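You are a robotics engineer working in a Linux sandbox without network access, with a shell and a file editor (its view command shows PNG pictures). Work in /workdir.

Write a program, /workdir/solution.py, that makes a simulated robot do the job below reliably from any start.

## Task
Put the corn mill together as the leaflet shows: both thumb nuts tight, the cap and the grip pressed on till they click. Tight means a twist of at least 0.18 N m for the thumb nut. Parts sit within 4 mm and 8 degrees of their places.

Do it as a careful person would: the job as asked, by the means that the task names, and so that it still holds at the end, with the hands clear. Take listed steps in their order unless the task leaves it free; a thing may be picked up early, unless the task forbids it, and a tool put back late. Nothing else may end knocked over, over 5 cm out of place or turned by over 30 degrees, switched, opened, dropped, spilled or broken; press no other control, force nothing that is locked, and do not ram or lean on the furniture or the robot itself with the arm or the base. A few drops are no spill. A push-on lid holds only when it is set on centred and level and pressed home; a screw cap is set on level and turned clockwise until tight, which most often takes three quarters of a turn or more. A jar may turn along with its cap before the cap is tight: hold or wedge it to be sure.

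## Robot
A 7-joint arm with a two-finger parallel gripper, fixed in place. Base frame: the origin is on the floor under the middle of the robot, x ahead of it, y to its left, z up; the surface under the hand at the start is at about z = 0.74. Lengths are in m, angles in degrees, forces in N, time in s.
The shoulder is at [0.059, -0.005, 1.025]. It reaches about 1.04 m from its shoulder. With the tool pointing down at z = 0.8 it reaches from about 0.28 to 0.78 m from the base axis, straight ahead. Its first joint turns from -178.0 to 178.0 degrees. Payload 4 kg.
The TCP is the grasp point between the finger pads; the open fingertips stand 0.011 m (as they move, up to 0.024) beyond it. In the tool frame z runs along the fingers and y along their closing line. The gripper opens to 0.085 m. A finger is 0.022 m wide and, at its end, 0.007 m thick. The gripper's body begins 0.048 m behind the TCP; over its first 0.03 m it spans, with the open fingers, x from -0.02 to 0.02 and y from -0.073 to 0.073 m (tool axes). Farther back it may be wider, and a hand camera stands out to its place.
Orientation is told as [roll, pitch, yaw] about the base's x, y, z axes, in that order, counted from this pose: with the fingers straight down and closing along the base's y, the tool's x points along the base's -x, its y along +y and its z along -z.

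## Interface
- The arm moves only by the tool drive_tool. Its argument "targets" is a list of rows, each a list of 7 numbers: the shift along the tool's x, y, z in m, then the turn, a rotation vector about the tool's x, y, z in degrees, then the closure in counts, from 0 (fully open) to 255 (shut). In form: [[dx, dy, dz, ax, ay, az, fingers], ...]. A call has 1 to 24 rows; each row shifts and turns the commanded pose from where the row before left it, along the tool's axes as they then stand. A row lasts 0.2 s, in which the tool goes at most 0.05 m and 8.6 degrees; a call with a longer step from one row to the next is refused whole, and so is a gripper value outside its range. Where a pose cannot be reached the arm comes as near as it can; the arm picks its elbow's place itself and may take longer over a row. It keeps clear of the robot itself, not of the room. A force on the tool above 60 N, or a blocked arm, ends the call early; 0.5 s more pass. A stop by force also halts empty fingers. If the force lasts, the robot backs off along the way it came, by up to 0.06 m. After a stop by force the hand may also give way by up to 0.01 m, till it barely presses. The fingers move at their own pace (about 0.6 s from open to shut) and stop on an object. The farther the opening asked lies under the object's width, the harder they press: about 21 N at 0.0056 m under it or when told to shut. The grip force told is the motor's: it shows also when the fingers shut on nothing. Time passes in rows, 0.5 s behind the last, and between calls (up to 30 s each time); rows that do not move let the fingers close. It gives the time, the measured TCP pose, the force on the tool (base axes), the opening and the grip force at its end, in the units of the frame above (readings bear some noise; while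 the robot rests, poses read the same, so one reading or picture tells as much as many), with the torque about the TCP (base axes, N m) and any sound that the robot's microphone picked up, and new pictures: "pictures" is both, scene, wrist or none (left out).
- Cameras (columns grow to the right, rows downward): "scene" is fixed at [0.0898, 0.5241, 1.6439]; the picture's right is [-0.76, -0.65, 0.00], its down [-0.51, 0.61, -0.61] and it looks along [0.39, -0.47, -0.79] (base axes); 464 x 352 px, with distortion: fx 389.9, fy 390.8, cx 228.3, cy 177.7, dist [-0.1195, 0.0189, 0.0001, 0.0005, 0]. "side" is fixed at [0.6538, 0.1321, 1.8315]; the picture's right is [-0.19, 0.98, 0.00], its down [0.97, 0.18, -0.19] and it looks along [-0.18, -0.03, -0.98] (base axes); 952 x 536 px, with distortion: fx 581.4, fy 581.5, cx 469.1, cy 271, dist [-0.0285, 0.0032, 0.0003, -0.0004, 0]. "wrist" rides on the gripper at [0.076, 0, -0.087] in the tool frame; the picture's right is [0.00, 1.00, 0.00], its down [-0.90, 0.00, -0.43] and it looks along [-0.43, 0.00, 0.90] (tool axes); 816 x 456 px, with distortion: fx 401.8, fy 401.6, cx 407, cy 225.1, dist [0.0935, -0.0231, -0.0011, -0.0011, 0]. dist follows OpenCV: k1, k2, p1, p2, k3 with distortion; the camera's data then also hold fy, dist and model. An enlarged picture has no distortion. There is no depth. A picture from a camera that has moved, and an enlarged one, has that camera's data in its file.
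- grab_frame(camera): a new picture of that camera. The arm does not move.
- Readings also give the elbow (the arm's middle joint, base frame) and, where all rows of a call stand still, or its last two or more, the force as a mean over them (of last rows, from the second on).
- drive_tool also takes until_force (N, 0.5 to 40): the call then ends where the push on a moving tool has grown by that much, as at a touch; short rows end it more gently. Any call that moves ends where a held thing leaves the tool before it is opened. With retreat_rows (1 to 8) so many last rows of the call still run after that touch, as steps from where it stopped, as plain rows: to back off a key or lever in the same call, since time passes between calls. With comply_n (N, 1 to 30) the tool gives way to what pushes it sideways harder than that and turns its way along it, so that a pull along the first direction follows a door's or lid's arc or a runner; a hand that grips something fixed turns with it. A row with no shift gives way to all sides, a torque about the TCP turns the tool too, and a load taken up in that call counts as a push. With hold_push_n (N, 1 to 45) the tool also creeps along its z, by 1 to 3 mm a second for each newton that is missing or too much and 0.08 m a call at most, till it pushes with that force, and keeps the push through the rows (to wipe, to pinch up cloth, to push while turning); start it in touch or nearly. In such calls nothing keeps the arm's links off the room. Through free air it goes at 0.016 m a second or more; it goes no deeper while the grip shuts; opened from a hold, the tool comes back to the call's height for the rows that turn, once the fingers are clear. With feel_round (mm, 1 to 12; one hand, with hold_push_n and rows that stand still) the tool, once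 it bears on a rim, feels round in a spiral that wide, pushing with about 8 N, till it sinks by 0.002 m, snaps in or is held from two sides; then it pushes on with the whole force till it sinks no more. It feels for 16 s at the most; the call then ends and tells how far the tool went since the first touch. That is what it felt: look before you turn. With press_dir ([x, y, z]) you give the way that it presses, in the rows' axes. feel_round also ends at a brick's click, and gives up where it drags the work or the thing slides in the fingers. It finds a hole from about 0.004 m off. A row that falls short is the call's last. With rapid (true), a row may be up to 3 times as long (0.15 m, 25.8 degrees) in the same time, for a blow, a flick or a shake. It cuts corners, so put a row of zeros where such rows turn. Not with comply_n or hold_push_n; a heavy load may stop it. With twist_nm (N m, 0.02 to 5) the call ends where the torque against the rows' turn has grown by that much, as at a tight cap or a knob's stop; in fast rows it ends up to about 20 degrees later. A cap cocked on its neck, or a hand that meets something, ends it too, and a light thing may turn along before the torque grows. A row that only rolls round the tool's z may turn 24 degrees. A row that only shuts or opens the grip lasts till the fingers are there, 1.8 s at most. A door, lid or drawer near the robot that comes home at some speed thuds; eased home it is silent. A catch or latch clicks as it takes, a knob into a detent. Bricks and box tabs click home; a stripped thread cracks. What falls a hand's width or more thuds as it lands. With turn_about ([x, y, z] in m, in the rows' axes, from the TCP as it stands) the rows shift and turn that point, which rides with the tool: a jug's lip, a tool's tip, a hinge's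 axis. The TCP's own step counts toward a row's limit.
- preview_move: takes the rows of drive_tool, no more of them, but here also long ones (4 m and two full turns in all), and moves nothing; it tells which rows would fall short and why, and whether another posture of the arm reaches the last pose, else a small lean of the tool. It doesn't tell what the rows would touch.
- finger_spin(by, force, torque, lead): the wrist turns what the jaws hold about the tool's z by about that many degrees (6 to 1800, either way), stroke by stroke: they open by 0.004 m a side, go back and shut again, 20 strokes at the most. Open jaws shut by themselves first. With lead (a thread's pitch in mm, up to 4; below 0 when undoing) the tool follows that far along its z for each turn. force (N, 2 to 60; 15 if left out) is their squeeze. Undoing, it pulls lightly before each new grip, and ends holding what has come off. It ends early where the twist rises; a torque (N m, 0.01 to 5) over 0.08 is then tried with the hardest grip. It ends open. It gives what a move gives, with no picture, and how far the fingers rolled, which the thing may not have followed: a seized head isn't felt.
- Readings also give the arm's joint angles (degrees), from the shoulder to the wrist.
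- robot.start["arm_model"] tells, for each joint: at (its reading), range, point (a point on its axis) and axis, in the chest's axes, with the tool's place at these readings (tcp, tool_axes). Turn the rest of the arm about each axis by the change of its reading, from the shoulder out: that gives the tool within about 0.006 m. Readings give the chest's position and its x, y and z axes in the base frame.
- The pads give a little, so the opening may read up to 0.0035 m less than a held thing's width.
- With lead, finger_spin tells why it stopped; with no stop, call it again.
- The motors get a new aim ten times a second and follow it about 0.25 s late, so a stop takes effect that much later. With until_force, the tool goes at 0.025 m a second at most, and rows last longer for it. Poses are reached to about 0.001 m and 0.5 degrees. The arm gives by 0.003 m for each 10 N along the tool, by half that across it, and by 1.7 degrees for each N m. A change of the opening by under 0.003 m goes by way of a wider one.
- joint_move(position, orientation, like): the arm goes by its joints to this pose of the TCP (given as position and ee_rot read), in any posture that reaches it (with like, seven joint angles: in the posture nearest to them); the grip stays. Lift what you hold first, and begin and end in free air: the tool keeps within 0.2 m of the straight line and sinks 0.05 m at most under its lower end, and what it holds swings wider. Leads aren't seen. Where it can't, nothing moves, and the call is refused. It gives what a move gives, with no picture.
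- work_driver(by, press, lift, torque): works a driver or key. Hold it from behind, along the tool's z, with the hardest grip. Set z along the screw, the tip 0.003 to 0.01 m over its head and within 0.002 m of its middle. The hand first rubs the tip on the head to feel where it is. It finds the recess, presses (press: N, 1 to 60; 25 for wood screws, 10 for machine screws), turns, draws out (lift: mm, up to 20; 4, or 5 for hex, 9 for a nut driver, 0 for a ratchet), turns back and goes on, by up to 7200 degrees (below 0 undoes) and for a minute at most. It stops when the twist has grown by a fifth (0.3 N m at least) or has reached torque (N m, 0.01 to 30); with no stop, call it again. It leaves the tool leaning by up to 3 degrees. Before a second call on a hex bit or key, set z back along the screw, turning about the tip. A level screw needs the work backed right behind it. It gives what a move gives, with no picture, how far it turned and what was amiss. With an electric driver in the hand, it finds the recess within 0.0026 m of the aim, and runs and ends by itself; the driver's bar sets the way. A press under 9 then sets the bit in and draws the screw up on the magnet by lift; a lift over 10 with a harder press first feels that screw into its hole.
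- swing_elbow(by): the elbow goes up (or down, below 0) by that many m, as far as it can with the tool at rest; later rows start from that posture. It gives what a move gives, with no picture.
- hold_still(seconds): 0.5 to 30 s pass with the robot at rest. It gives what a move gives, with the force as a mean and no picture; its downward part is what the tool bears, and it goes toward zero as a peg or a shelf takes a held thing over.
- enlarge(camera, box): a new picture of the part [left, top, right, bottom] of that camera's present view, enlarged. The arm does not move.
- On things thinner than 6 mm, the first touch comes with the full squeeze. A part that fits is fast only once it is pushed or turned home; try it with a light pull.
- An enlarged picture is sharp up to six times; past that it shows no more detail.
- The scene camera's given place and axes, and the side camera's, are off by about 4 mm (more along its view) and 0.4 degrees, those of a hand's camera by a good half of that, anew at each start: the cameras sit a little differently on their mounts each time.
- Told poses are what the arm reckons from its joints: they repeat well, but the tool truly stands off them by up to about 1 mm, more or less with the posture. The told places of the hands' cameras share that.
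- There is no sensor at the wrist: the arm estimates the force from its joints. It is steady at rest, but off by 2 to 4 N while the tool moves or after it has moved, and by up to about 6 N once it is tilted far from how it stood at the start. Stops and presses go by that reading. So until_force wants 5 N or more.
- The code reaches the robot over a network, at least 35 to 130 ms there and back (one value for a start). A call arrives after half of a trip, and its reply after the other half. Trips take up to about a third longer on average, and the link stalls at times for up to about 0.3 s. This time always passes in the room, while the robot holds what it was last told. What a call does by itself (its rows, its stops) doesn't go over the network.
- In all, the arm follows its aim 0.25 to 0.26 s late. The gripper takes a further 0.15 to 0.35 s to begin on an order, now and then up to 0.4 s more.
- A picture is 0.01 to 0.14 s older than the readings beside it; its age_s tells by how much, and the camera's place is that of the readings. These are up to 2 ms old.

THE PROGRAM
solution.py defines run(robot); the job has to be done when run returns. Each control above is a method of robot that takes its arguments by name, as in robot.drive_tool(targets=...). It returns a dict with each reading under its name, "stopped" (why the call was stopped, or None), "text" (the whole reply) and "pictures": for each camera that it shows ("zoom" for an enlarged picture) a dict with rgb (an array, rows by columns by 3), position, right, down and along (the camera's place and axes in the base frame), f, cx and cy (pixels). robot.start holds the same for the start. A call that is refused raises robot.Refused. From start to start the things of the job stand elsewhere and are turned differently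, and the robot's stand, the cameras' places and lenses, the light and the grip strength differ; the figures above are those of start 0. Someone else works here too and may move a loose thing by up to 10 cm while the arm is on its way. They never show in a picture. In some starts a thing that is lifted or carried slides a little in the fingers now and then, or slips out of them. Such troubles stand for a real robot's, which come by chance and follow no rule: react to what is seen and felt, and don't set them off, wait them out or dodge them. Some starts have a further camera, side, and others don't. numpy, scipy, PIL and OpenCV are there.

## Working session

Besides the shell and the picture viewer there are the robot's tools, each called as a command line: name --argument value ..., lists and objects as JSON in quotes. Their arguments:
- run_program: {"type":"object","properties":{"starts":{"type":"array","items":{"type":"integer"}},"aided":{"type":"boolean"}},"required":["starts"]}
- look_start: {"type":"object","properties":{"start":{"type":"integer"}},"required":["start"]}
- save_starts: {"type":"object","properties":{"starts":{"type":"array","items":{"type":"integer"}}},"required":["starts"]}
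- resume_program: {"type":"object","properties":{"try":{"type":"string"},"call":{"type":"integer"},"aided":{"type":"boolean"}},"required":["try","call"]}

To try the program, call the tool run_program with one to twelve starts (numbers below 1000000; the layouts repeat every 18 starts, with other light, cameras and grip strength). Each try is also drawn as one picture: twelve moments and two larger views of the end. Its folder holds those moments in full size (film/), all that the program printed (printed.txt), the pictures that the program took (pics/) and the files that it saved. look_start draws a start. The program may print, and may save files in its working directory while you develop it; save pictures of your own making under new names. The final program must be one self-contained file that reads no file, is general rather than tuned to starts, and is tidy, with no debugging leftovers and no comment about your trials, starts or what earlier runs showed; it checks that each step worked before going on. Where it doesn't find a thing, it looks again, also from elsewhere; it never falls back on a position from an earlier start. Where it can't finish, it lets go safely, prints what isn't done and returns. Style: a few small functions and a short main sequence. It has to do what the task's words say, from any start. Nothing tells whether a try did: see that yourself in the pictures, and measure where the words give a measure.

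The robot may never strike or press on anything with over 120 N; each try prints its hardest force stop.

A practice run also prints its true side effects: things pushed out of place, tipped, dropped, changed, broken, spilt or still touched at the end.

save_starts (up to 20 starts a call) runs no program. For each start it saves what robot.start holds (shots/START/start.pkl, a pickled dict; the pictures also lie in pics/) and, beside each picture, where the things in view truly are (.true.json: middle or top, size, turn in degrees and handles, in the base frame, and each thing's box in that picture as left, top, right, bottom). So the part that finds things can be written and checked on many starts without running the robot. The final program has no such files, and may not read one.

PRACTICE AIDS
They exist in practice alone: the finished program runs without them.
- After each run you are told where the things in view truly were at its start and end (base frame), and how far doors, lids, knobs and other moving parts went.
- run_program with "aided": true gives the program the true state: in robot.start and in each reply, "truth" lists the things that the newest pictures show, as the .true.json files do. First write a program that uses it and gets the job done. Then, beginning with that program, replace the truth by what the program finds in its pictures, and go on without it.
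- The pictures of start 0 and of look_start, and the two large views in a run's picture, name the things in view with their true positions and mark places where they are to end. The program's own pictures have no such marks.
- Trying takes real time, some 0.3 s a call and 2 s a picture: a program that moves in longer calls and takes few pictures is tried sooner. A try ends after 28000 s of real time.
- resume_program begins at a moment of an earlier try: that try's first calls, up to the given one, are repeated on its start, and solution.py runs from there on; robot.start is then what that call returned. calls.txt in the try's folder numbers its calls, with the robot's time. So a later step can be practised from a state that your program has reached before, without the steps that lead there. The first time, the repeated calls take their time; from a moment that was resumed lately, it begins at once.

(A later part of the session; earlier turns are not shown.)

View /workdir/my/side_0.png

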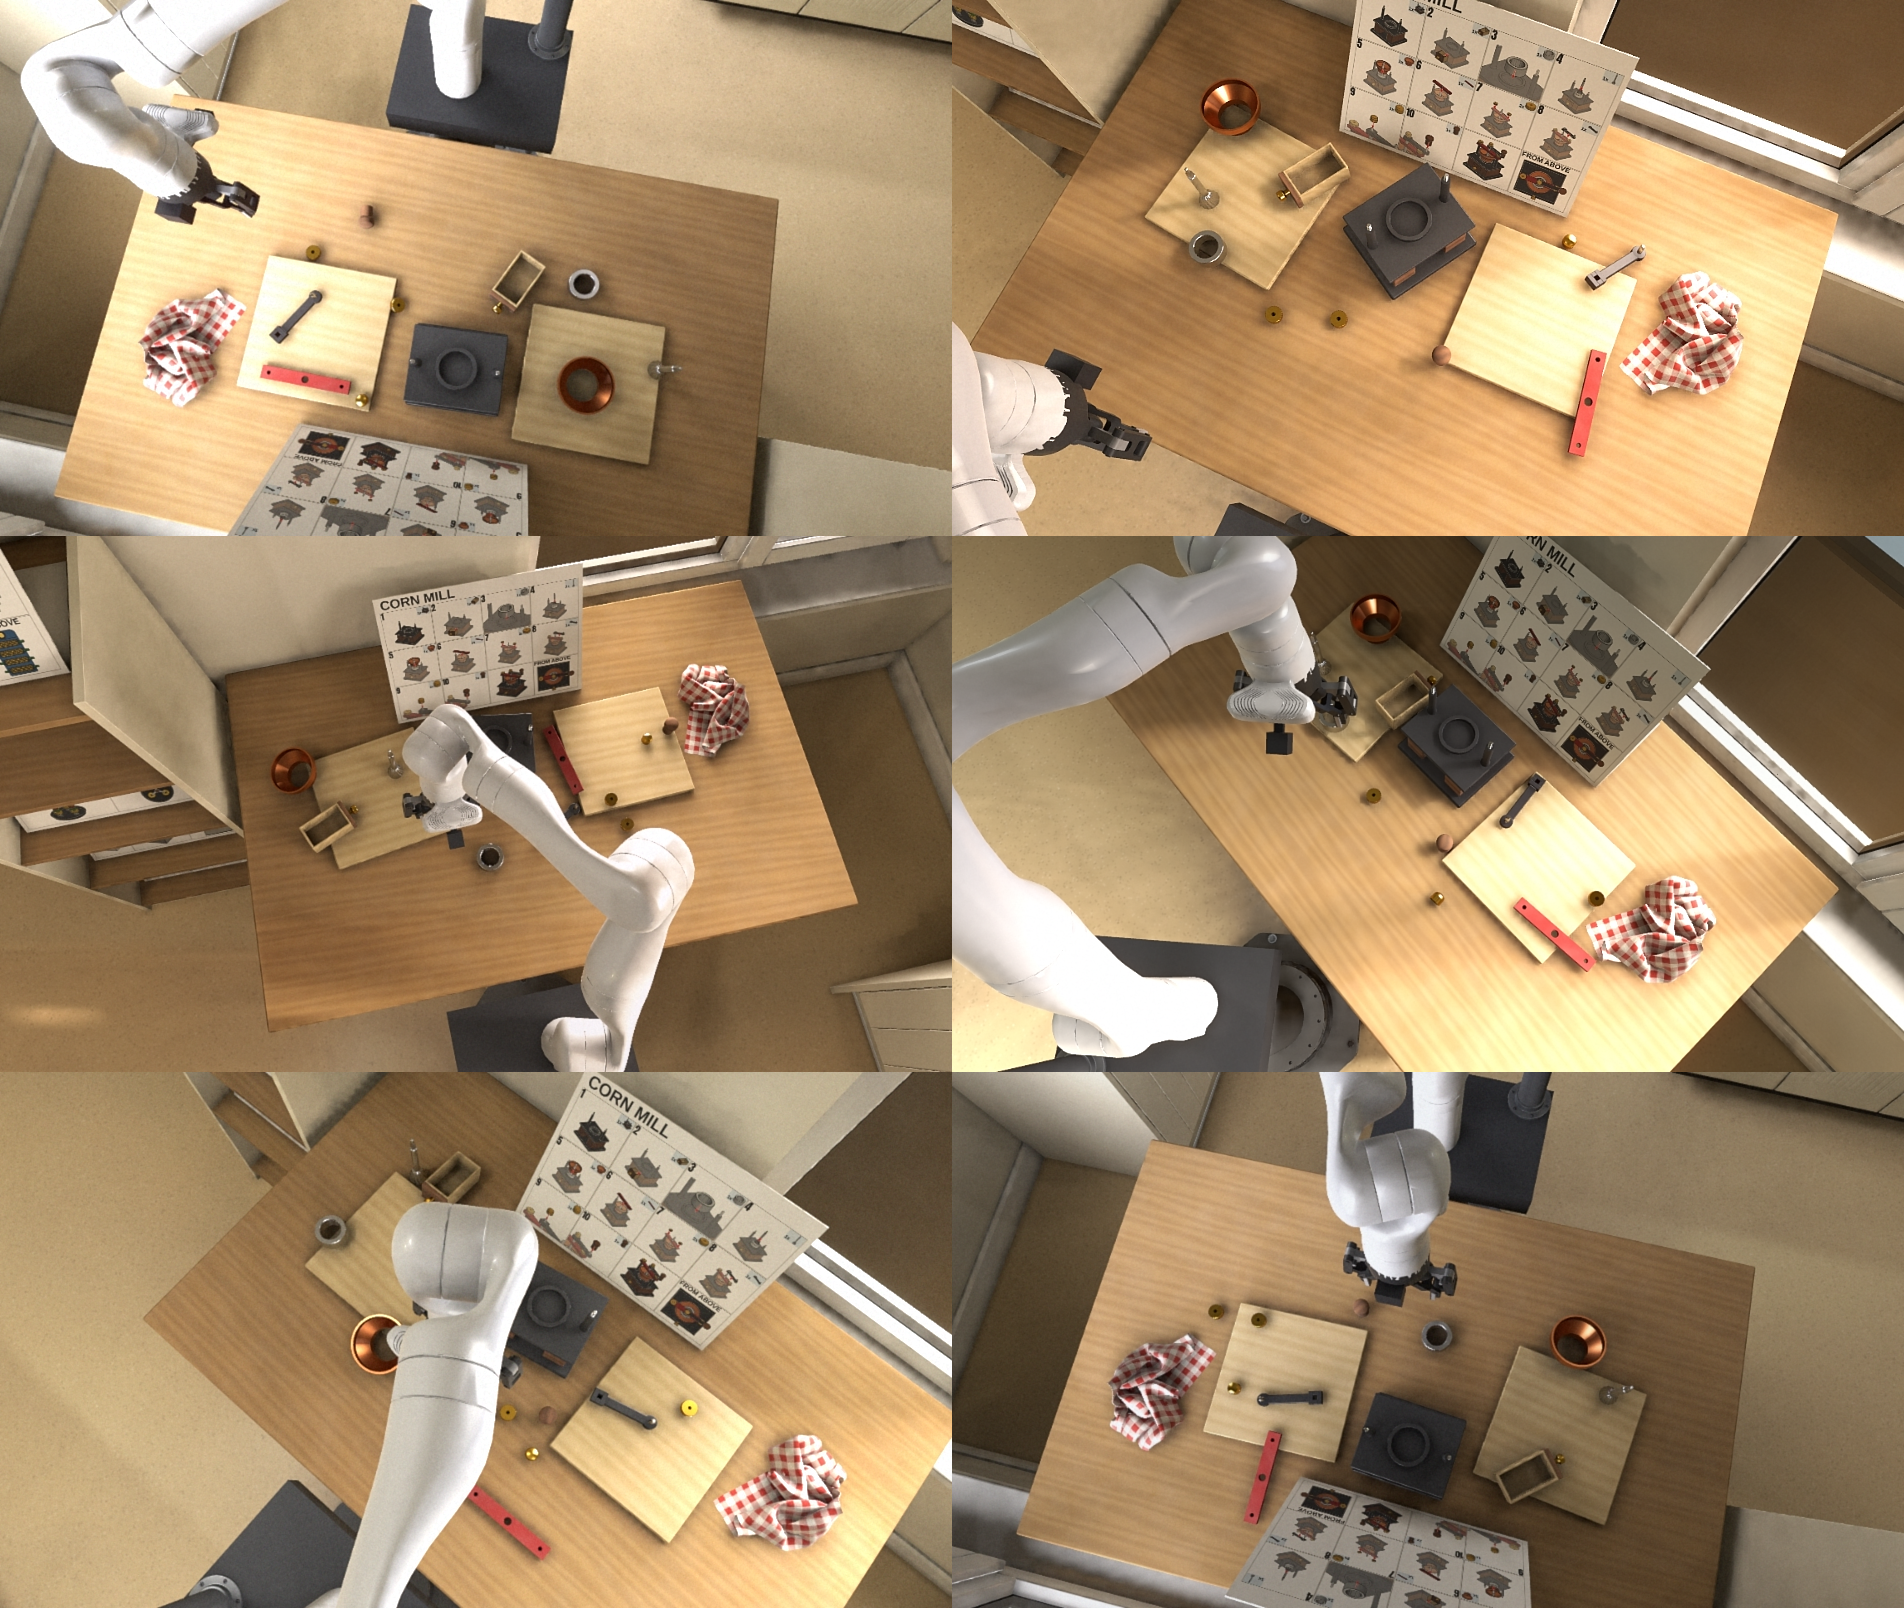

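View /workdir/my/side_1.png

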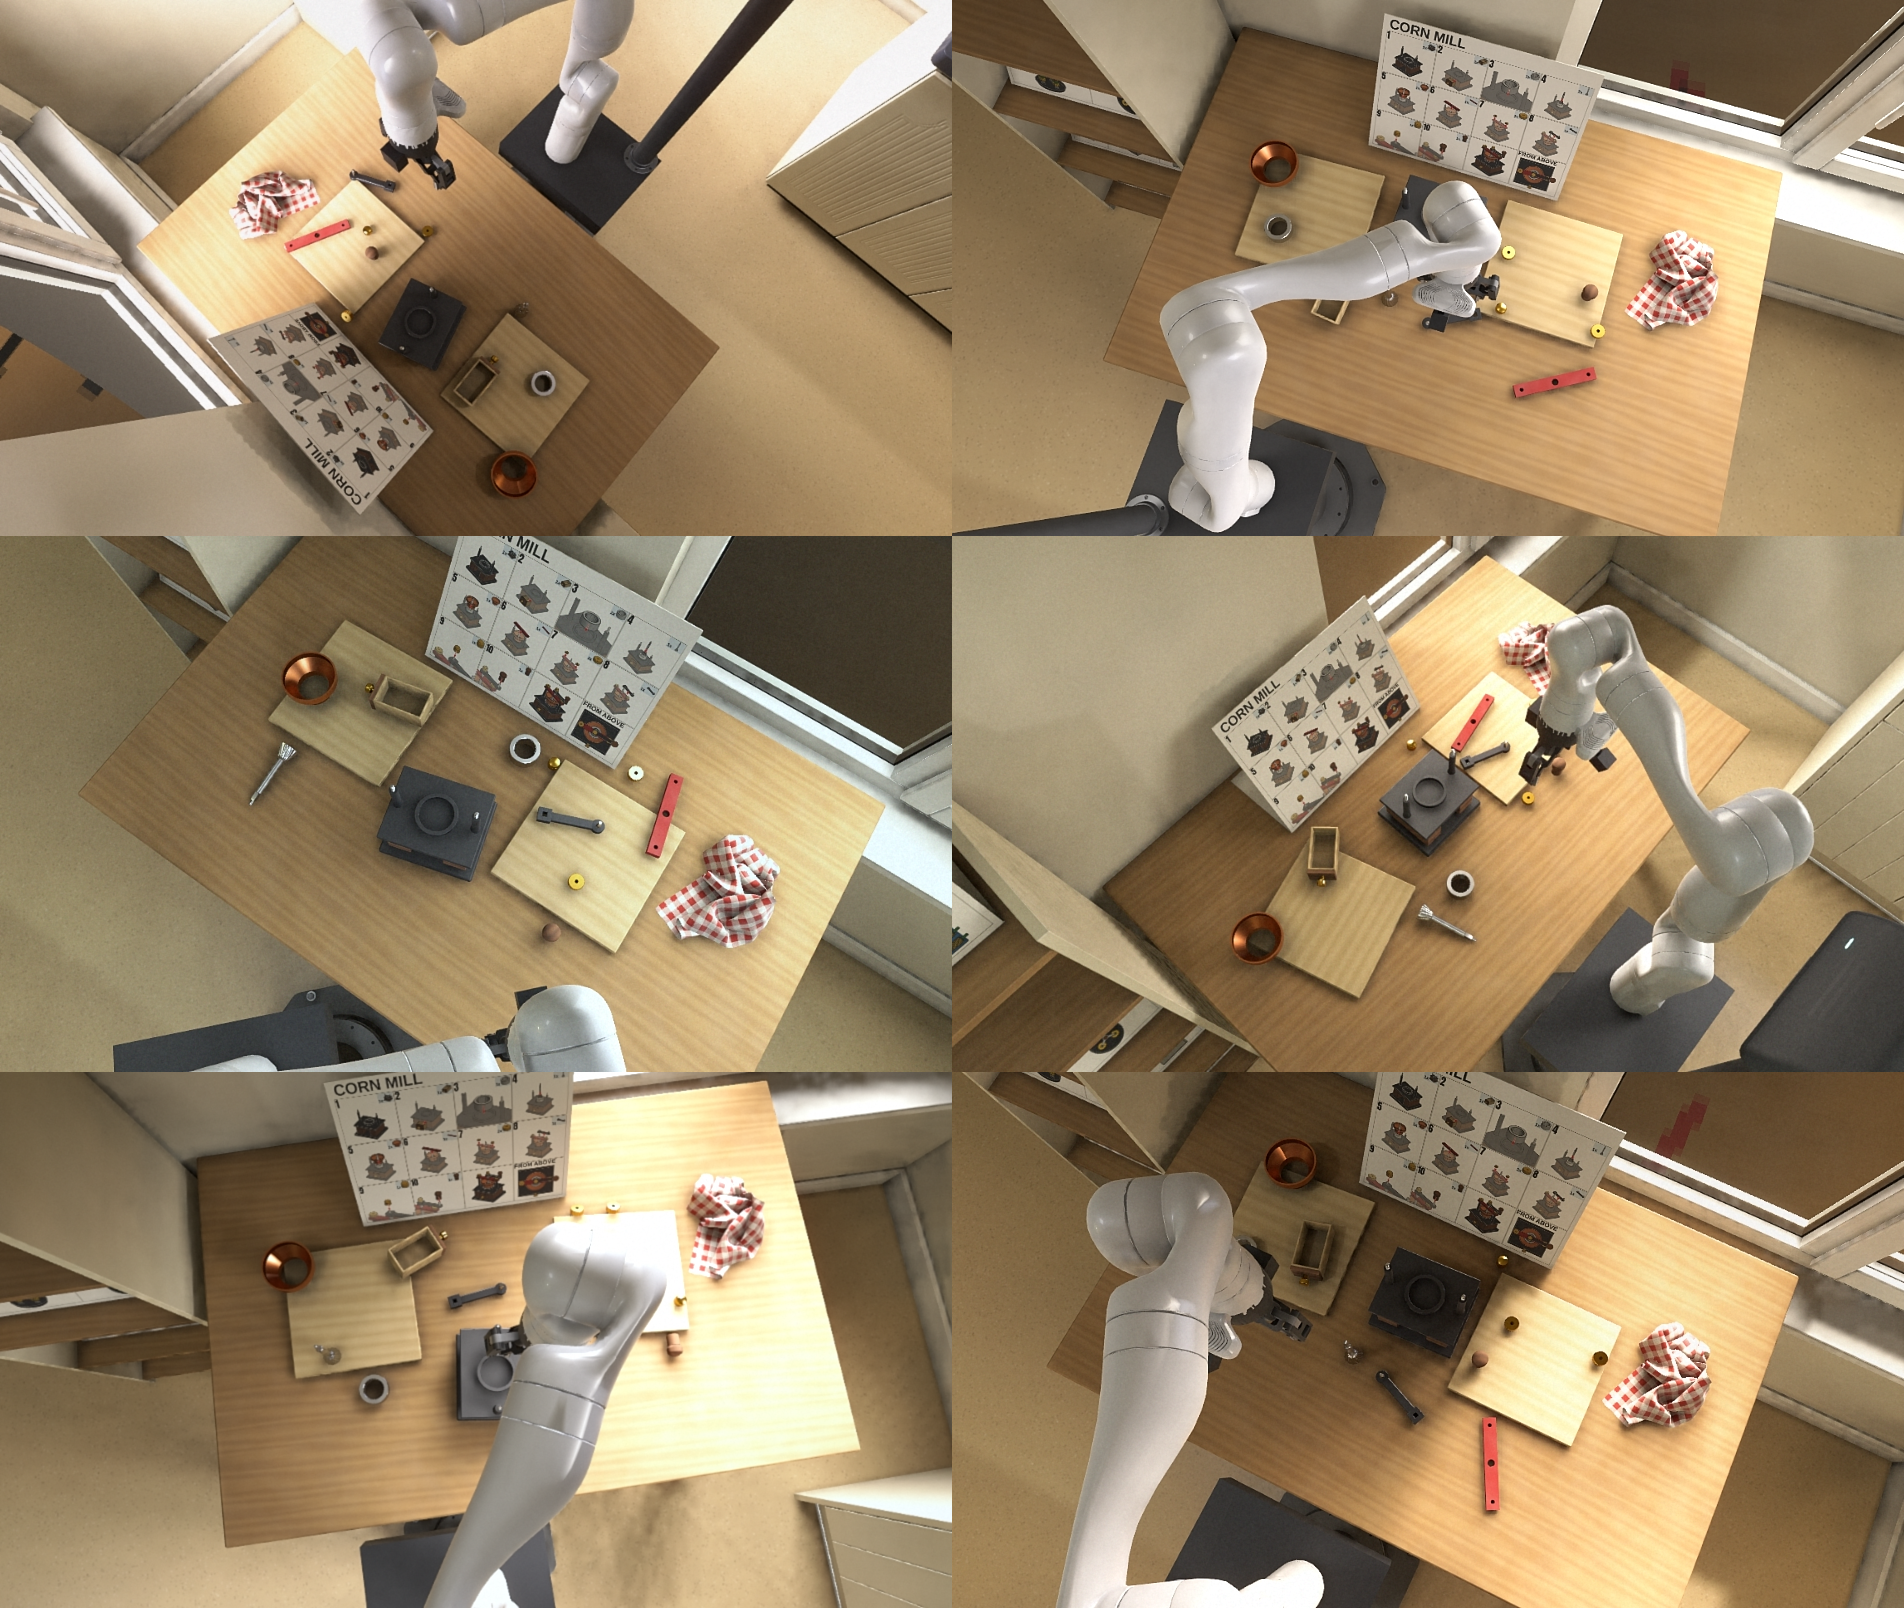

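View /workdir/my/side_2.png

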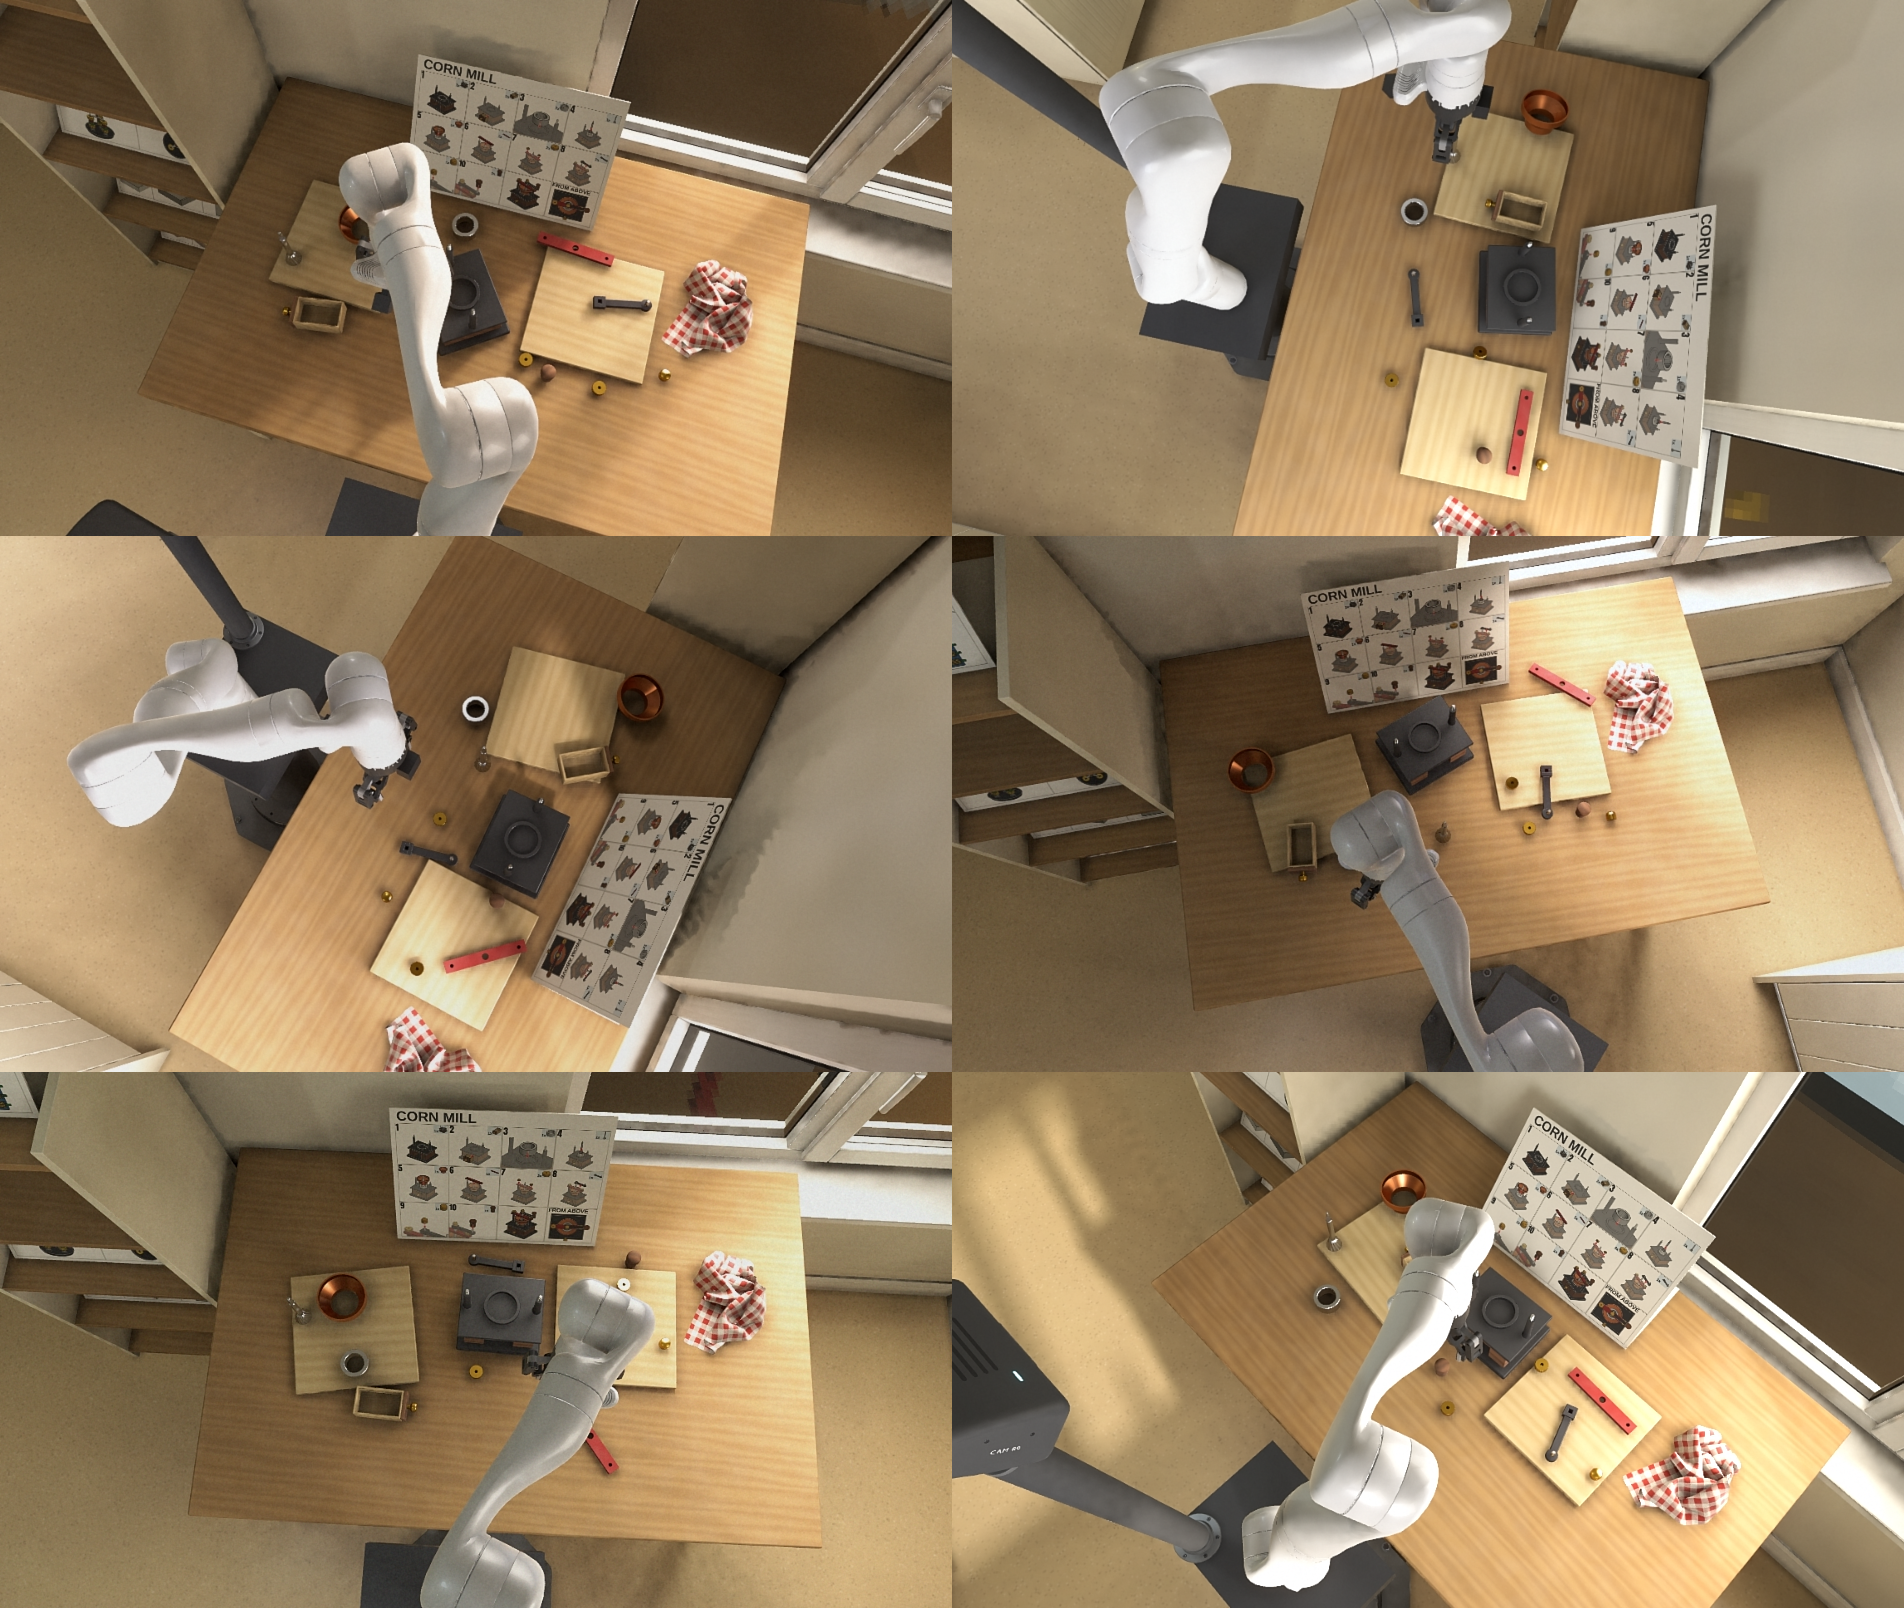

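```bash
cd /workdir; cat > my/truth.py <<'E'
import json,glob,pickle
def truth(s):
    out={}
    for cam in ['side','scene','wrist']:
        try: d=json.load(open(f'/workdir/shots/{s}/pics/000_{cam}.true.json'))
        except FileNotFoundError: continue
        for t in d['things']:
            key=(t['name'],tuple(t['centre']))
            out[key]=t
    return list(out.values())
if __name__=='__main__':
    names={}
    for s in range(18):
        for t in truth(s): names.setdefault(t['name'],[]).append((s,t))
    for n,l in names.items():
        print(n,l[0][1].get('size'))
        if n=='checked napkin': continue
        print('  '+'; '.join(f"{s}:{t['centre'][0]:.2f},{t['centre'][1]:.2f},{t['centre'][2]:.3f} y{t['yaw']:.0f}"+(f" T{t['tilt']}" if t['tilt'] else '') for s,t in l))
    for s in range(18):
        d=pickle.load(open(f'/workdir/shots/{s}/start.pkl','rb'))
        print(s,d['position'],d['ee_rot'],d['joint angles'],d['chest position'],d['arm_model']['point'][1],list(d['pictures']),d['pictures']['scene']['rgb'].shape,d['pictures']['wrist']['rgb'].shape,d['pictures']['wrist']['f'])
E
python3 my/truth.py
```

```text
mill body [0.17, 0.15, 0.171]
  0:0.64,0.11,0.825 y-87; 1:0.66,0.14,0.825 y-32; 2:0.67,0.01,0.825 y81; 3:0.55,-0.43,0.825 y-133; 4:0.66,0.06,0.825 y-80; 5:0.68,0.09,0.825 y-95; 6:0.64,0.06,0.825 y17; 7:0.66,-0.19,0.825 y-91; 8:0.42,-0.37,0.825 y-120; 9:0.61,-0.02,0.825 y-90; 10:0.44,-0.08,0.825 y173; 11:0.61,0.02,0.825 y-88; 12:0.55,0.10,0.825 y-145; 13:0.65,0.11,0.825 y100; 14:0.69,0.02,0.825 y-88; 15:0.58,-0.43,0.825 y-113; 16:0.62,-0.03,0.825 y-92; 17:0.65,0.07,0.825 y-87
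meal drawer [0.056, 0.122, 0.04]
  0:0.47,0.18,0.760 y64; 1:0.68,0.33,0.772 y-122; 2:0.58,0.38,0.772 y24; 3:0.65,-0.33,0.772 y43; 4:0.74,0.35,0.768 y-91 T7; 5:0.68,0.31,0.772 y-141; 6:0.64,0.24,0.772 y-87; 7:0.46,-0.04,0.769 y83 T8; 8:0.67,-0.34,0.772 y146; 9:0.69,0.22,0.772 y-138; 10:0.71,0.03,0.768 y25 T9; 11:0.60,0.26,0.772 y-76; 12:0.44,0.38,0.760 y-171; 13:0.61,0.28,0.772 y-93; 14:0.74,0.24,0.772 y128; 15:0.65,-0.09,0.772 y-141; 16:0.43,0.19,0.760 y-3; 17:0.62,0.27,0.772 y166
burr ring [0.056, 0.056, 0.026]
  0:0.44,0.31,0.753 y-177; 1:0.50,0.43,0.765 y61; 2:0.45,0.07,0.753 y-70; 3:0.60,-0.19,0.765 y-93; 4:0.54,0.46,0.765 y-48; 5:0.47,0.09,0.753 y-135; 6:0.55,0.35,0.765 y-81; 7:0.55,0.12,0.765 y166; 8:0.53,-0.55,0.753 y-137; 9:0.45,0.07,0.753 y104; 10:0.45,0.15,0.753 y-94; 11:0.56,0.38,0.765 y-138; 12:0.72,0.14,0.753 y-67; 13:0.41,0.23,0.753 y-143; 14:0.48,0.24,0.753 y-48; 15:0.57,-0.14,0.760 y-1 T16; 16:0.51,0.26,0.765 y100; 17:0.44,0.37,0.753 y-178
burr spindle [0.035, 0.035, 0.126]
  0:0.57,0.47,0.815 y133; 1:0.58,0.47,0.815 y-176; 2:0.68,0.23,0.815 y116; 3:0.71,-0.15,0.815 y-14; 4:0.73,0.42,0.803 y-17; 5:0.51,0.42,0.815 y89; 6:0.46,0.20,0.803 y61; 7:0.48,-0.14,0.803 y140; 8:0.57,-0.09,0.750 y-93 T97; 9:0.41,0.15,0.750 y-73 T97; 10:0.53,0.23,0.815 y-54; 11:0.47,0.10,0.803 y180; 12:0.55,0.47,0.815 y-154; 13:0.47,0.37,0.815 y-171; 14:0.55,0.14,0.803 y170; 15:0.43,-0.30,0.803 y43; 16:0.60,0.38,0.815 y137; 17:0.54,0.46,0.815 y-48
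copper hopper [0.102, 0.102, 0.052]
  0:0.62,0.33,0.778 y-174; 1:0.74,0.50,0.778 y67; 2:0.71,0.43,0.774 y50 T16; 3:0.80,-0.25,0.778 y111; 4:0.44,0.24,0.774 y160 T17; 5:0.44,0.34,0.772 y168 T12; 6:0.74,0.43,0.773 y-5 T14; 7:0.67,0.16,0.778 y-22; 8:0.72,-0.19,0.778 y67; 9:0.65,0.42,0.778 y122; 10:0.70,0.28,0.778 y20; 11:0.75,0.37,0.778 y-42; 12:0.65,0.35,0.778 y104; 13:0.64,0.49,0.776 y-143 T21; 14:0.77,0.41,0.772 y138 T12; 15:0.85,-0.17,0.778 y110; 16:0.64,0.30,0.778 y-171; 17:0.72,0.43,0.778 y20
bridge bar [0.164, 0.024, 0.01]
  0:0.70,-0.16,0.757 y-90; 1:0.52,-0.23,0.757 y7; 2:0.63,-0.14,0.754 y-170 T22; 3:0.22,-0.61,0.757 y52; 4:0.35,-0.11,0.745 y90; 5:0.79,-0.15,0.752 y-2 T5; 6:0.66,-0.29,0.757 y155; 7:0.42,-0.50,0.745 y120; 8:0.36,-0.77,0.756 y146 T8; 9:0.68,-0.24,0.757 y102; 10:0.62,-0.37,0.757 y54; 11:0.40,-0.21,0.745 y-153; 12:0.73,-0.09,0.757 y-94; 13:0.70,-0.16,0.757 y-90; 14:0.73,-0.20,0.757 y-137; 15:0.41,-0.74,0.754 y180 T8; 16:0.39,-0.21,0.745 y36; 17:0.68,-0.18,0.757 y-93
mill crank [0.119, 0.024, 0.03]
  0:0.59,-0.20,0.767 y149; 1:0.75,-0.20,0.766 y-34 T12; 2:0.49,-0.09,0.755 y-61; 3:0.46,-0.55,0.767 y145; 4:0.62,-0.15,0.767 y-77; 5:0.65,-0.14,0.767 y-75; 6:0.47,-0.29,0.762 y-64 T12; 7:0.47,-0.28,0.761 y116 T11; 8:0.38,-0.60,0.767 y-114; 9:0.60,-0.20,0.767 y-113; 10:0.61,-0.07,0.755 y-82; 11:0.44,-0.01,0.755 y67; 12:0.64,-0.21,0.767 y-77; 13:0.45,0.06,0.755 y106; 14:0.54,-0.08,0.755 y13; 15:0.30,-0.50,0.767 y124; 16:0.74,-0.01,0.755 y83; 17:0.57,-0.17,0.767 y-160
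thumb nut [0.028, 0.028, 0.015]
  0:0.54,-0.03,0.750 y114 T32; 0:0.47,-0.20,0.747 y-70; 1:0.45,0.28,0.747 y104; 1:0.49,0.18,0.747 y19; 2:0.46,-0.23,0.747 y107; 2:0.52,-0.21,0.759 y-122; 3:0.45,-0.28,0.747 y60; 3:0.29,-0.69,0.759 y9; 4:0.49,0.00,0.747 y-113; 4:0.69,-0.23,0.759 y-27; 5:0.52,-0.33,0.747 y128; 5:0.52,-0.24,0.759 y168; 6:0.75,-0.09,0.752 y-93 T48; 6:0.47,-0.10,0.747 y-109; 7:0.54,-0.56,0.759 y117; 7:0.64,-0.35,0.759 y62; 8:0.45,-0.74,0.747 y-5; 8:0.27,-0.58,0.759 y-14; 9:0.47,-0.18,0.747 y50; 9:0.60,-0.37,0.759 y-9; 10:0.75,-0.38,0.750 y-23 T31; 10:0.75,-0.30,0.750 y-96 T31; 11:0.66,-0.32,0.759 y-86; 11:0.65,-0.14,0.759 y73; 12:0.46,-0.20,0.747 y119; 12:0.47,-0.05,0.747 y-121; 13:0.60,-0.03,0.750 y-124 T31; 13:0.44,-0.11,0.747 y117; 14:0.52,-0.00,0.747 y84; 14:0.62,-0.29,0.759 y39; 15:0.29,-0.41,0.747 y61; 15:0.37,-0.47,0.759 y77; 16:0.70,-0.28,0.759 y-51; 16:0.51,0.02,0.747 y65; 17:0.45,0.02,0.747 y59; 17:0.65,-0.05,0.759 y127
spindle cap [0.022, 0.022, 0.019]
  0:0.72,-0.05,0.761 y91; 1:0.76,-0.11,0.749 y115; 2:0.64,-0.33,0.761 y138; 3:0.27,-0.41,0.751 y-130 T88; 4:0.46,-0.07,0.749 y-78; 5:0.65,-0.25,0.761 y-3; 6:0.57,-0.21,0.761 y151; 7:0.52,-0.36,0.761 y-20; 8:0.49,-0.60,0.749 y79; 9:0.74,-0.11,0.749 y-67; 10:0.54,-0.47,0.761 y-111; 11:0.76,-0.08,0.749 y-165; 12:0.52,-0.33,0.749 y118; 13:0.76,-0.21,0.749 y172; 14:0.50,-0.19,0.749 y-4; 15:0.15,-0.54,0.751 y46 T86; 16:0.58,-0.36,0.761 y161; 17:0.56,-0.27,0.761 y-69
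crank grip [0.03, 0.03, 0.042]
  0:0.39,-0.12,0.754 y-72 T84; 1:0.49,0.01,0.773 y178; 2:0.65,-0.38,0.773 y-54; 3:0.37,-0.41,0.761 y-146; 4:0.53,-0.05,0.761 y75; 5:0.45,-0.06,0.761 y-177; 6:0.60,-0.15,0.773 y-135; 7:0.60,-0.52,0.773 y37; 8:0.20,-0.52,0.761 y161; 9:0.46,-0.28,0.761 y-52; 10:0.45,-0.44,0.754 y89 T83; 11:0.56,-0.12,0.773 y-25; 12:0.46,-0.10,0.761 y10; 13:0.64,-0.21,0.773 y-17; 14:0.70,-0.10,0.773 y80; 15:0.21,-0.51,0.761 y35; 16:0.76,-0.30,0.761 y-56; 17:0.50,0.09,0.761 y-149
crank board [0.25, 0.25, 0.012]
  0:0.61,-0.16,0.746 y-90; 5:0.61,-0.16,0.746 y-90; 6:0.61,-0.21,0.746 y-90; 7:0.63,-0.44,0.746 y-91; 8:0.32,-0.62,0.746 y-135; 9:0.61,-0.26,0.746 y-90; 16:0.62,-0.26,0.746 y-91; 17:0.61,-0.16,0.746 y-90
checked napkin None
hopper board [0.25, 0.25, 0.012]
  2:0.63,0.28,0.746 y-82; 3:0.69,-0.22,0.746 y-129; 4:0.58,0.33,0.746 y-91; 11:0.63,0.32,0.746 y-86; 12:0.61,0.38,0.746 y-91; 13:0.58,0.36,0.746 y-93
0 [0.4715, -0.2698, 1.0254] [0.0, 0.0, 0.0] [-15.0, 27.4, 30.0, 77.2, -13.6, 78.9, -135.2] [0.0001, -0.0001, 1.0249] [0.0586, -0.0052, 0.0] ['scene', 'wrist', 'side'] (352, 464, 3) (456, 816, 3) 401.8
1 [0.2348, 0.2942, 1.1222] [0.0, 0.0, 0.1] [57.9, 3.9, -1.2, 88.5, 0.1, 87.7, 120.9] [0.0, 0.0, 1.0248] [0.0646, -0.0029, 0.0] ['scene', 'wrist', 'side'] (352, 464, 3) (456, 816, 3) 401.8
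2 [0.4928, 0.1398, 1.0207] [0.0, 0.0, 0.0] [-13.7, 29.4, -50.8, 83.5, 23.0, 77.9, 141.8] [-0.0, -0.0002, 1.0248] [0.0587, -0.0052, 0.0] ['scene', 'wrist', 'side'] (352, 464, 3) (456, 816, 3) 401.8
3 [0.4589, -0.21, 1.072] [0.0, 0.0, 0.0] [0.2, 21.9, 42.6, 79.2, -14.7, 84.4, -138.3] [0.0, 0.0001, 1.0249] [0.06, -0.0054, 0.0] ['scene', 'wrist', 'side'] (352, 464, 3) (456, 816, 3) 401.8
4 [0.4749, 0.0808, 1.0602] [0.0, 0.0, 0.1] [-28.3, 26.4, -61.0, 83.8, 23.0, 83.3, 147.2] [0.0002, 0.0001, 1.025] [0.0574, -0.0047, 0.0] ['scene', 'wrist', 'side'] (352, 464, 3) (456, 816, 3) 401.8
5 [0.4724, 0.0358, 1.0444] [0.0, 0.0, 0.0] [-35.8, 25.8, -61.3, 87.8, 22.8, 80.0, 152.9] [-0.0001, -0.0001, 1.0248] [0.0568, -0.0044, 0.0] ['scene', 'wrist', 'side'] (352, 464, 3) (456, 816, 3) 401.8
6 [0.4506, -0.0909, 1.1169] [0.0, 0.0, 0.0] [0.9, 11.9, 18.4, 80.4, -3.7, 88.3, -162.7] [-0.0001, 0.0, 1.0246] [0.0601, -0.0054, 0.0] ['scene', 'wrist', 'side'] (352, 464, 3) (456, 816, 3) 401.8
7 [0.4747, -0.2643, 1.0215] [-0.1, 0.0, 0.0] [-12.8, 27.8, 32.5, 77.9, -14.8, 78.4, -134.8] [-0.0003, -0.0001, 1.0249] [0.0588, -0.0052, 0.0] ['scene', 'wrist', 'side'] (352, 464, 3) (456, 816, 3) 401.8
8 [0.0692, -0.4316, 1.0345] [0.0, 0.0, 0.0] [-88.1, 17.7, 1.1, 87.3, -0.3, 75.0, -90.7] [-0.0001, -0.0001, 1.0247] [0.0546, -0.0002, 0.0] ['scene', 'wrist', 'side'] (352, 464, 3) (456, 816, 3) 401.8
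9 [0.4116, -0.0888, 1.1044] [0.0, 0.0, 0.1] [32.3, 8.5, 55.4, 89.9, -7.0, 85.3, -156.6] [-0.0002, -0.0, 1.0249] [0.0629, -0.0045, 0.0] ['scene', 'wrist', 'side'] (352, 464, 3) (456, 816, 3) 401.8
10 [0.4417, -0.1269, 1.1212] [0.0, 0.0, 0.0] [7.4, 12.8, 34.3, 79.9, -7.2, 89.5, -153.7] [0.0002, -0.0, 1.0251] [0.0607, -0.0053, 0.0] ['scene', 'wrist', 'side'] (352, 464, 3) (456, 816, 3) 401.8
11 [0.4282, 0.167, 1.0793] [0.0, 0.0, 0.1] [0.8, 15.4, -31.2, 84.8, 8.0, 82.1, 147.8] [0.0001, 0.0001, 1.0247] [0.0601, -0.0054, 0.0] ['scene', 'wrist', 'side'] (352, 464, 3) (456, 816, 3) 401.8
12 [0.4571, 0.1609, 1.0829] [0.1, 0.0, 0.1] [-6.9, 20.9, -42.5, 79.6, 14.0, 84.8, 145.1] [-0.0002, 0.0, 1.0249] [0.0594, -0.0053, 0.0] ['scene', 'wrist', 'side'] (352, 464, 3) (456, 816, 3) 401.8
13 [0.457, 0.2938, 1.0673] [0.0, 0.0, 0.1] [31.0, 25.9, -8.9, 69.4, 3.9, 85.0, 140.6] [-0.0, 0.0, 1.0248] [0.0628, -0.0046, 0.0] ['scene', 'wrist', 'side'] (352, 464, 3) (456, 816, 3) 401.8
14 [0.4595, -0.0227, 1.1023] [0.0, -0.1, 0.0] [124.7, -42.3, 77.9, 84.2, 42.4, 102.4, 140.1] [-0.0001, 0.0001, 1.0248] [0.0644, 0.0031, 0.0] ['scene', 'wrist', 'side'] (352, 464, 3) (456, 816, 3) 401.8
15 [0.4418, -0.1264, 1.1041] [0.0, 0.0, 0.0] [-1.8, 12.2, 21.5, 82.6, -4.4, 86.1, -156.8] [-0.0001, -0.0, 1.0247] [0.0598, -0.0054, 0.0] ['scene', 'wrist', 'side'] (352, 464, 3) (456, 816, 3) 401.8
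16 [0.4435, -0.1232, 1.0856] [0.0, 0.1, 0.0] [3.1, 12.9, 27.3, 85.6, -5.9, 83.0, -155.7] [0.0, -0.0001, 1.0246] [0.0603, -0.0054, 0.0] ['scene', 'wrist', 'side'] (352, 464, 3) (456, 816, 3) 401.8
17 [0.4567, 0.0559, 1.05] [0.0, 0.0, 0.1] [-35.6, 24.3, -63.8, 89.3, 22.0, 80.2, 150.0] [0.0001, -0.0, 1.0247] [0.0569, -0.0044, 0.0] ['scene', 'wrist', 'side'] (352, 464, 3) (456, 816, 3) 401.8
```

```bash
cd /workdir; cat > my/base.py <<'E'
import numpy as np, cv2, time, pickle
from scipy.spatial.transform import Rotation as Rot
R0=np.diag([-1.,1,-1])
def rot_of(e): return Rot.from_euler('xyz',e,degrees=True).as_matrix()@R0
def euler_of(R): return Rot.from_matrix(R@R0.T).as_euler('xyz',degrees=True)
def down(yaw,pitch=0,roll=0): return rot_of([roll,pitch,yaw])
class Arm:
    def __init__(s,robot):
        s.r=robot; s.last=robot.start; s.grip=0
    @property
    def p(s): return np.array(s.last['position'])
    @property
    def R(s): return rot_of(s.last['ee_rot'])
    def rows(s,p,R,step=.045,ang=8):
        p0,Ra=s.p,s.R
        rv=Rot.from_matrix(Ra.T@R).as_rotvec()
        n=max(1,int(np.ceil(max(np.linalg.norm(p-p0)/step,np.degrees(np.linalg.norm(rv))/ang))))
        out=[]
        for i in range(n):
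            Ri=Ra@Rot.from_rotvec(rv*i/n).as_matrix()
            out.append([*(Ri.T@(p-p0)/n),*np.degrees(rv/n),s.grip])
        return [[float(x) for x in r] for r in out]
    def go(s,p,R=None,step=.045,ang=8,**kw):
        R=s.R if R is None else R
        rows=s.rows(np.array(p,float),R,step,ang)
        for i in range(0,len(rows),24):
            s.last=s.r.drive_tool(targets=rows[i:i+24],**kw)
            if s.last['stopped']: print('STOP',s.last['stopped']); break
        return s.last
E
cat my/base.py > solution.py; cat >> solution.py <<'E'
def run(robot):
    a=Arm(robot)
    r=robot.enlarge(camera='side',box=[380,30,630,185]); print(r['text'], list(r), {k:v for k,v in r['pictures']['zoom'].items() if k!='rgb'}, r['pictures']['zoom']['rgb'].shape)
    r=a.go([0.6,0.0,1.1],down(0,-30),pictures='both'); print(r['text'])
    for box in ([0,0,408,228],[408,0,816,228],[0,228,408,456],[408,228,816,456]):
        r=robot.enlarge(camera='wrist',box=box)
    print({k:v for k,v in r['pictures']['zoom'].items() if k!='rgb'}, r['pictures']['zoom']['rgb'].shape)
E
```

```text
(no output)
```

run_program --starts '[16]'

```text
start 16: the program ran to its end; ended at 2 s after 6 calls; force stops 0; side effects: none; picture: runs/002_start16/film.png
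truly, at the start (base frame, m): mill body middle [0.625, -0.025, 0.825], turned -92.0 degrees; meal drawer middle [0.431, 0.194, 0.76], turned -3.0 degrees; burr ring middle [0.509, 0.263, 0.765], turned 100.0 degrees; burr spindle middle [0.605, 0.381, 0.815], turned 137.0 degrees; copper hopper middle [0.637, 0.296, 0.778], turned -171.0 degrees; bridge bar middle [0.391, -0.213, 0.745], turned 36.0 degrees; mill crank middle [0.745, -0.012, 0.755], turned 83.0 degrees; thumb nut middle [0.704, -0.277, 0.759], turned -51.0 degrees; thumb nut middle [0.508, 0.019, 0.747], turned 65.0 degrees; spindle cap middle [0.584, -0.361, 0.761], turned 161.0 degrees; crank grip middle [0.762, -0.296, 0.761], turned -56.0 degrees; crank board middle [0.62, -0.263, 0.746], turned -91.0 degrees
truly, at the end (base frame, m): mill body middle [0.625, -0.025, 0.825], turned -92.0 degrees; meal drawer middle [0.431, 0.194, 0.76], turned -3.0 degrees; burr ring middle [0.509, 0.263, 0.765], turned 100.0 degrees; burr spindle middle [0.605, 0.381, 0.815], turned 137.0 degrees; copper hopper middle [0.637, 0.296, 0.778], turned -171.0 degrees; bridge bar middle [0.391, -0.213, 0.745], turned 36.0 degrees; mill crank middle [0.745, -0.012, 0.755], turned 83.0 degrees; thumb nut middle [0.704, -0.277, 0.759], turned -51.0 degrees; thumb nut middle [0.508, 0.019, 0.747], turned 65.0 degrees; spindle cap middle [0.584, -0.361, 0.761], turned 161.0 degrees; crank grip middle [0.762, -0.296, 0.761], turned -56.0 degrees; mill leaflet middle [0.888, -0.008, 0.873], turned -89.0 degrees; crank board middle [0.62, -0.263, 0.746], turned -91.0 degrees; hopper board middle [0.586, 0.276, 0.746], turned -81.0 degrees
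3.44 times; it has an f, cx and cy of its own ['stopped', 'text', '3.44 times; it has an f, cx and cy of its own', 'pictures'] {'position': array([0.2218, 0.0123, 2.1504]), 'right': array([ 0.0469, -0.9989,  0.    ]), 'down': array([-0.9691, -0.0455, -0.2425]), 'along': array([ 0.2422,  0.0114, -0.9702]), 'f': 2423.0, 'cx': 351.5, 'cy': 832.4, 'age_s': 0.11} (537, 952, 3)
t: 1.7
position: [0.6002, -0.0001, 1.1004]
ee_rot: [0.0, -29.7, -0.1]
force: [-0.2, -1.4, 0.4]
wrist_torque: [-0.04, 0.01, 0.09]
width: 0.0851
grip_force: 0.2
joint angles: [17.2, 11.0, 21.4, 92.3, -7.2, 48.0, -173.9]
elbow: [0.1399, 0.0191, 1.4368]
joints allow a turn about the tool's z of: [0.0, -360.0]
chest position: [0.0, -0.0002, 1.0246]
chest axes: [[1.0, 0.0, 0.0], [0.0, 1.0, 0.0001], [0.0, -0.0001, 1.0]]
{'position': array([4.9080e-01, 1.0000e-03, 1.1385e+00]), 'right': array([1.0e-04, 1.0e+00, 2.1e-03]), 'down': array([ 0.5677, -0.0018,  0.8233]), 'along': array([ 0.8233,  0.0012, -0.5677]), 'f': 817.6, 'cx': 15.4, 'cy': -5.9, 'age_s': 0.048} (453, 816, 3)
```

```bash
cd /workdir; ls -R runs/002_start16; cat runs/002_start16/calls.txt
```

```text
runs/002_start16:
calls.txt
film
film.png
pics
printed.txt
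solution.py

runs/002_start16/film:
00_0s.png
01_0s.png
02_0s.png
03_2s.png
04_2s.png
05_2s.png
06_2s.png
07_2s.png
08_2s.png
09_2s.png
10_2s.png
11_2s.png

runs/002_start16/pics:
000_scene.json
000_scene.png
000_side.json
000_side.png
000_wrist.json
000_wrist.png
001_zoom.json
001_zoom.png
002_scene.json
002_scene.png
002_wrist.json
002_wrist.png
003_zoom.json
003_zoom.png
004_zoom.json
004_zoom.png
005_zoom.json
005_zoom.png
006_zoom.json
006_zoom.png
1 0.1 s enlarge
2 1.7 s drive_tool
3 1.8 s enlarge
4 1.9 s enlarge
5 1.9 s enlarge
6 2.0 s enlarge
```

View /workdir/runs/002_start16/pics/001_zoom.png

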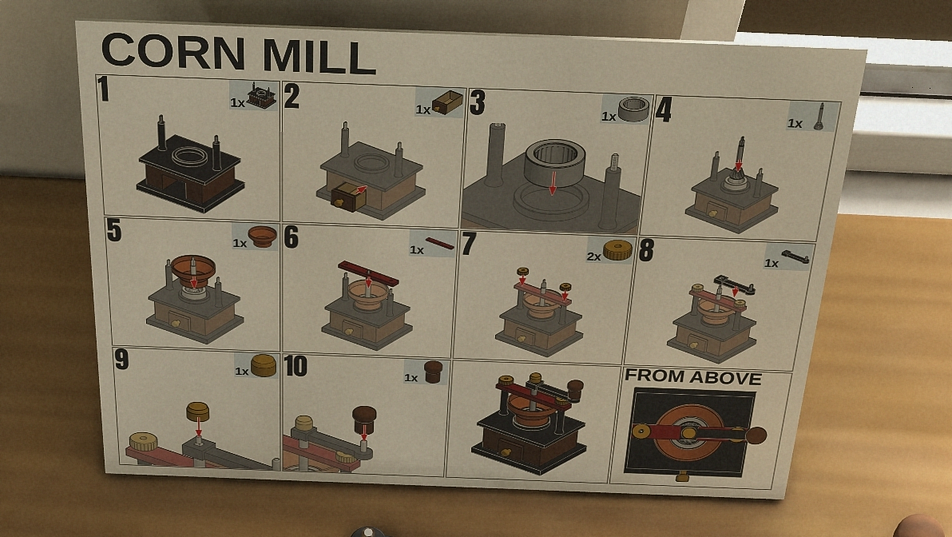

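View /workdir/runs/002_start16/pics/002_wrist.png

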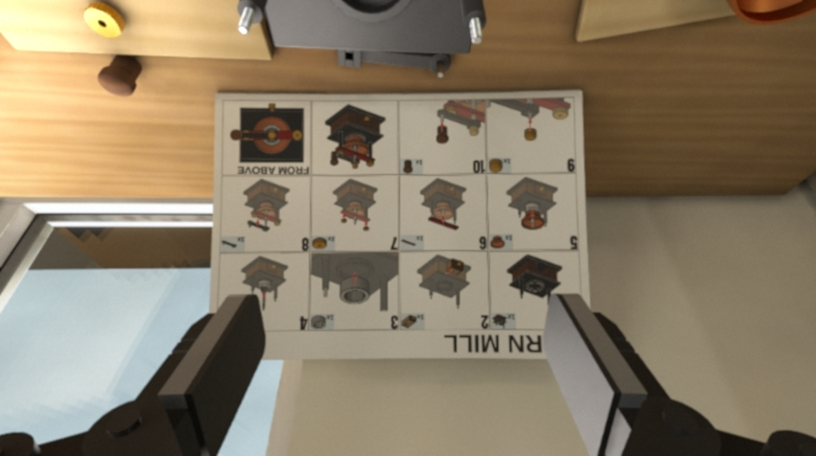

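```bash
cd /workdir; cat my/base.py > solution.py; cat >> solution.py <<'E'
def run(robot):
    a=Arm(robot)
    r=a.go([0.6,0.0,1.1],down(0,-30),pictures='none')
    for x in range(2):
        for y in range(3):
            x0=205+x*195; y0=90+y*80
            r=robot.enlarge(camera='wrist',box=[x0,y0,x0+195,y0+100])
E
```

```text
(no output)
```

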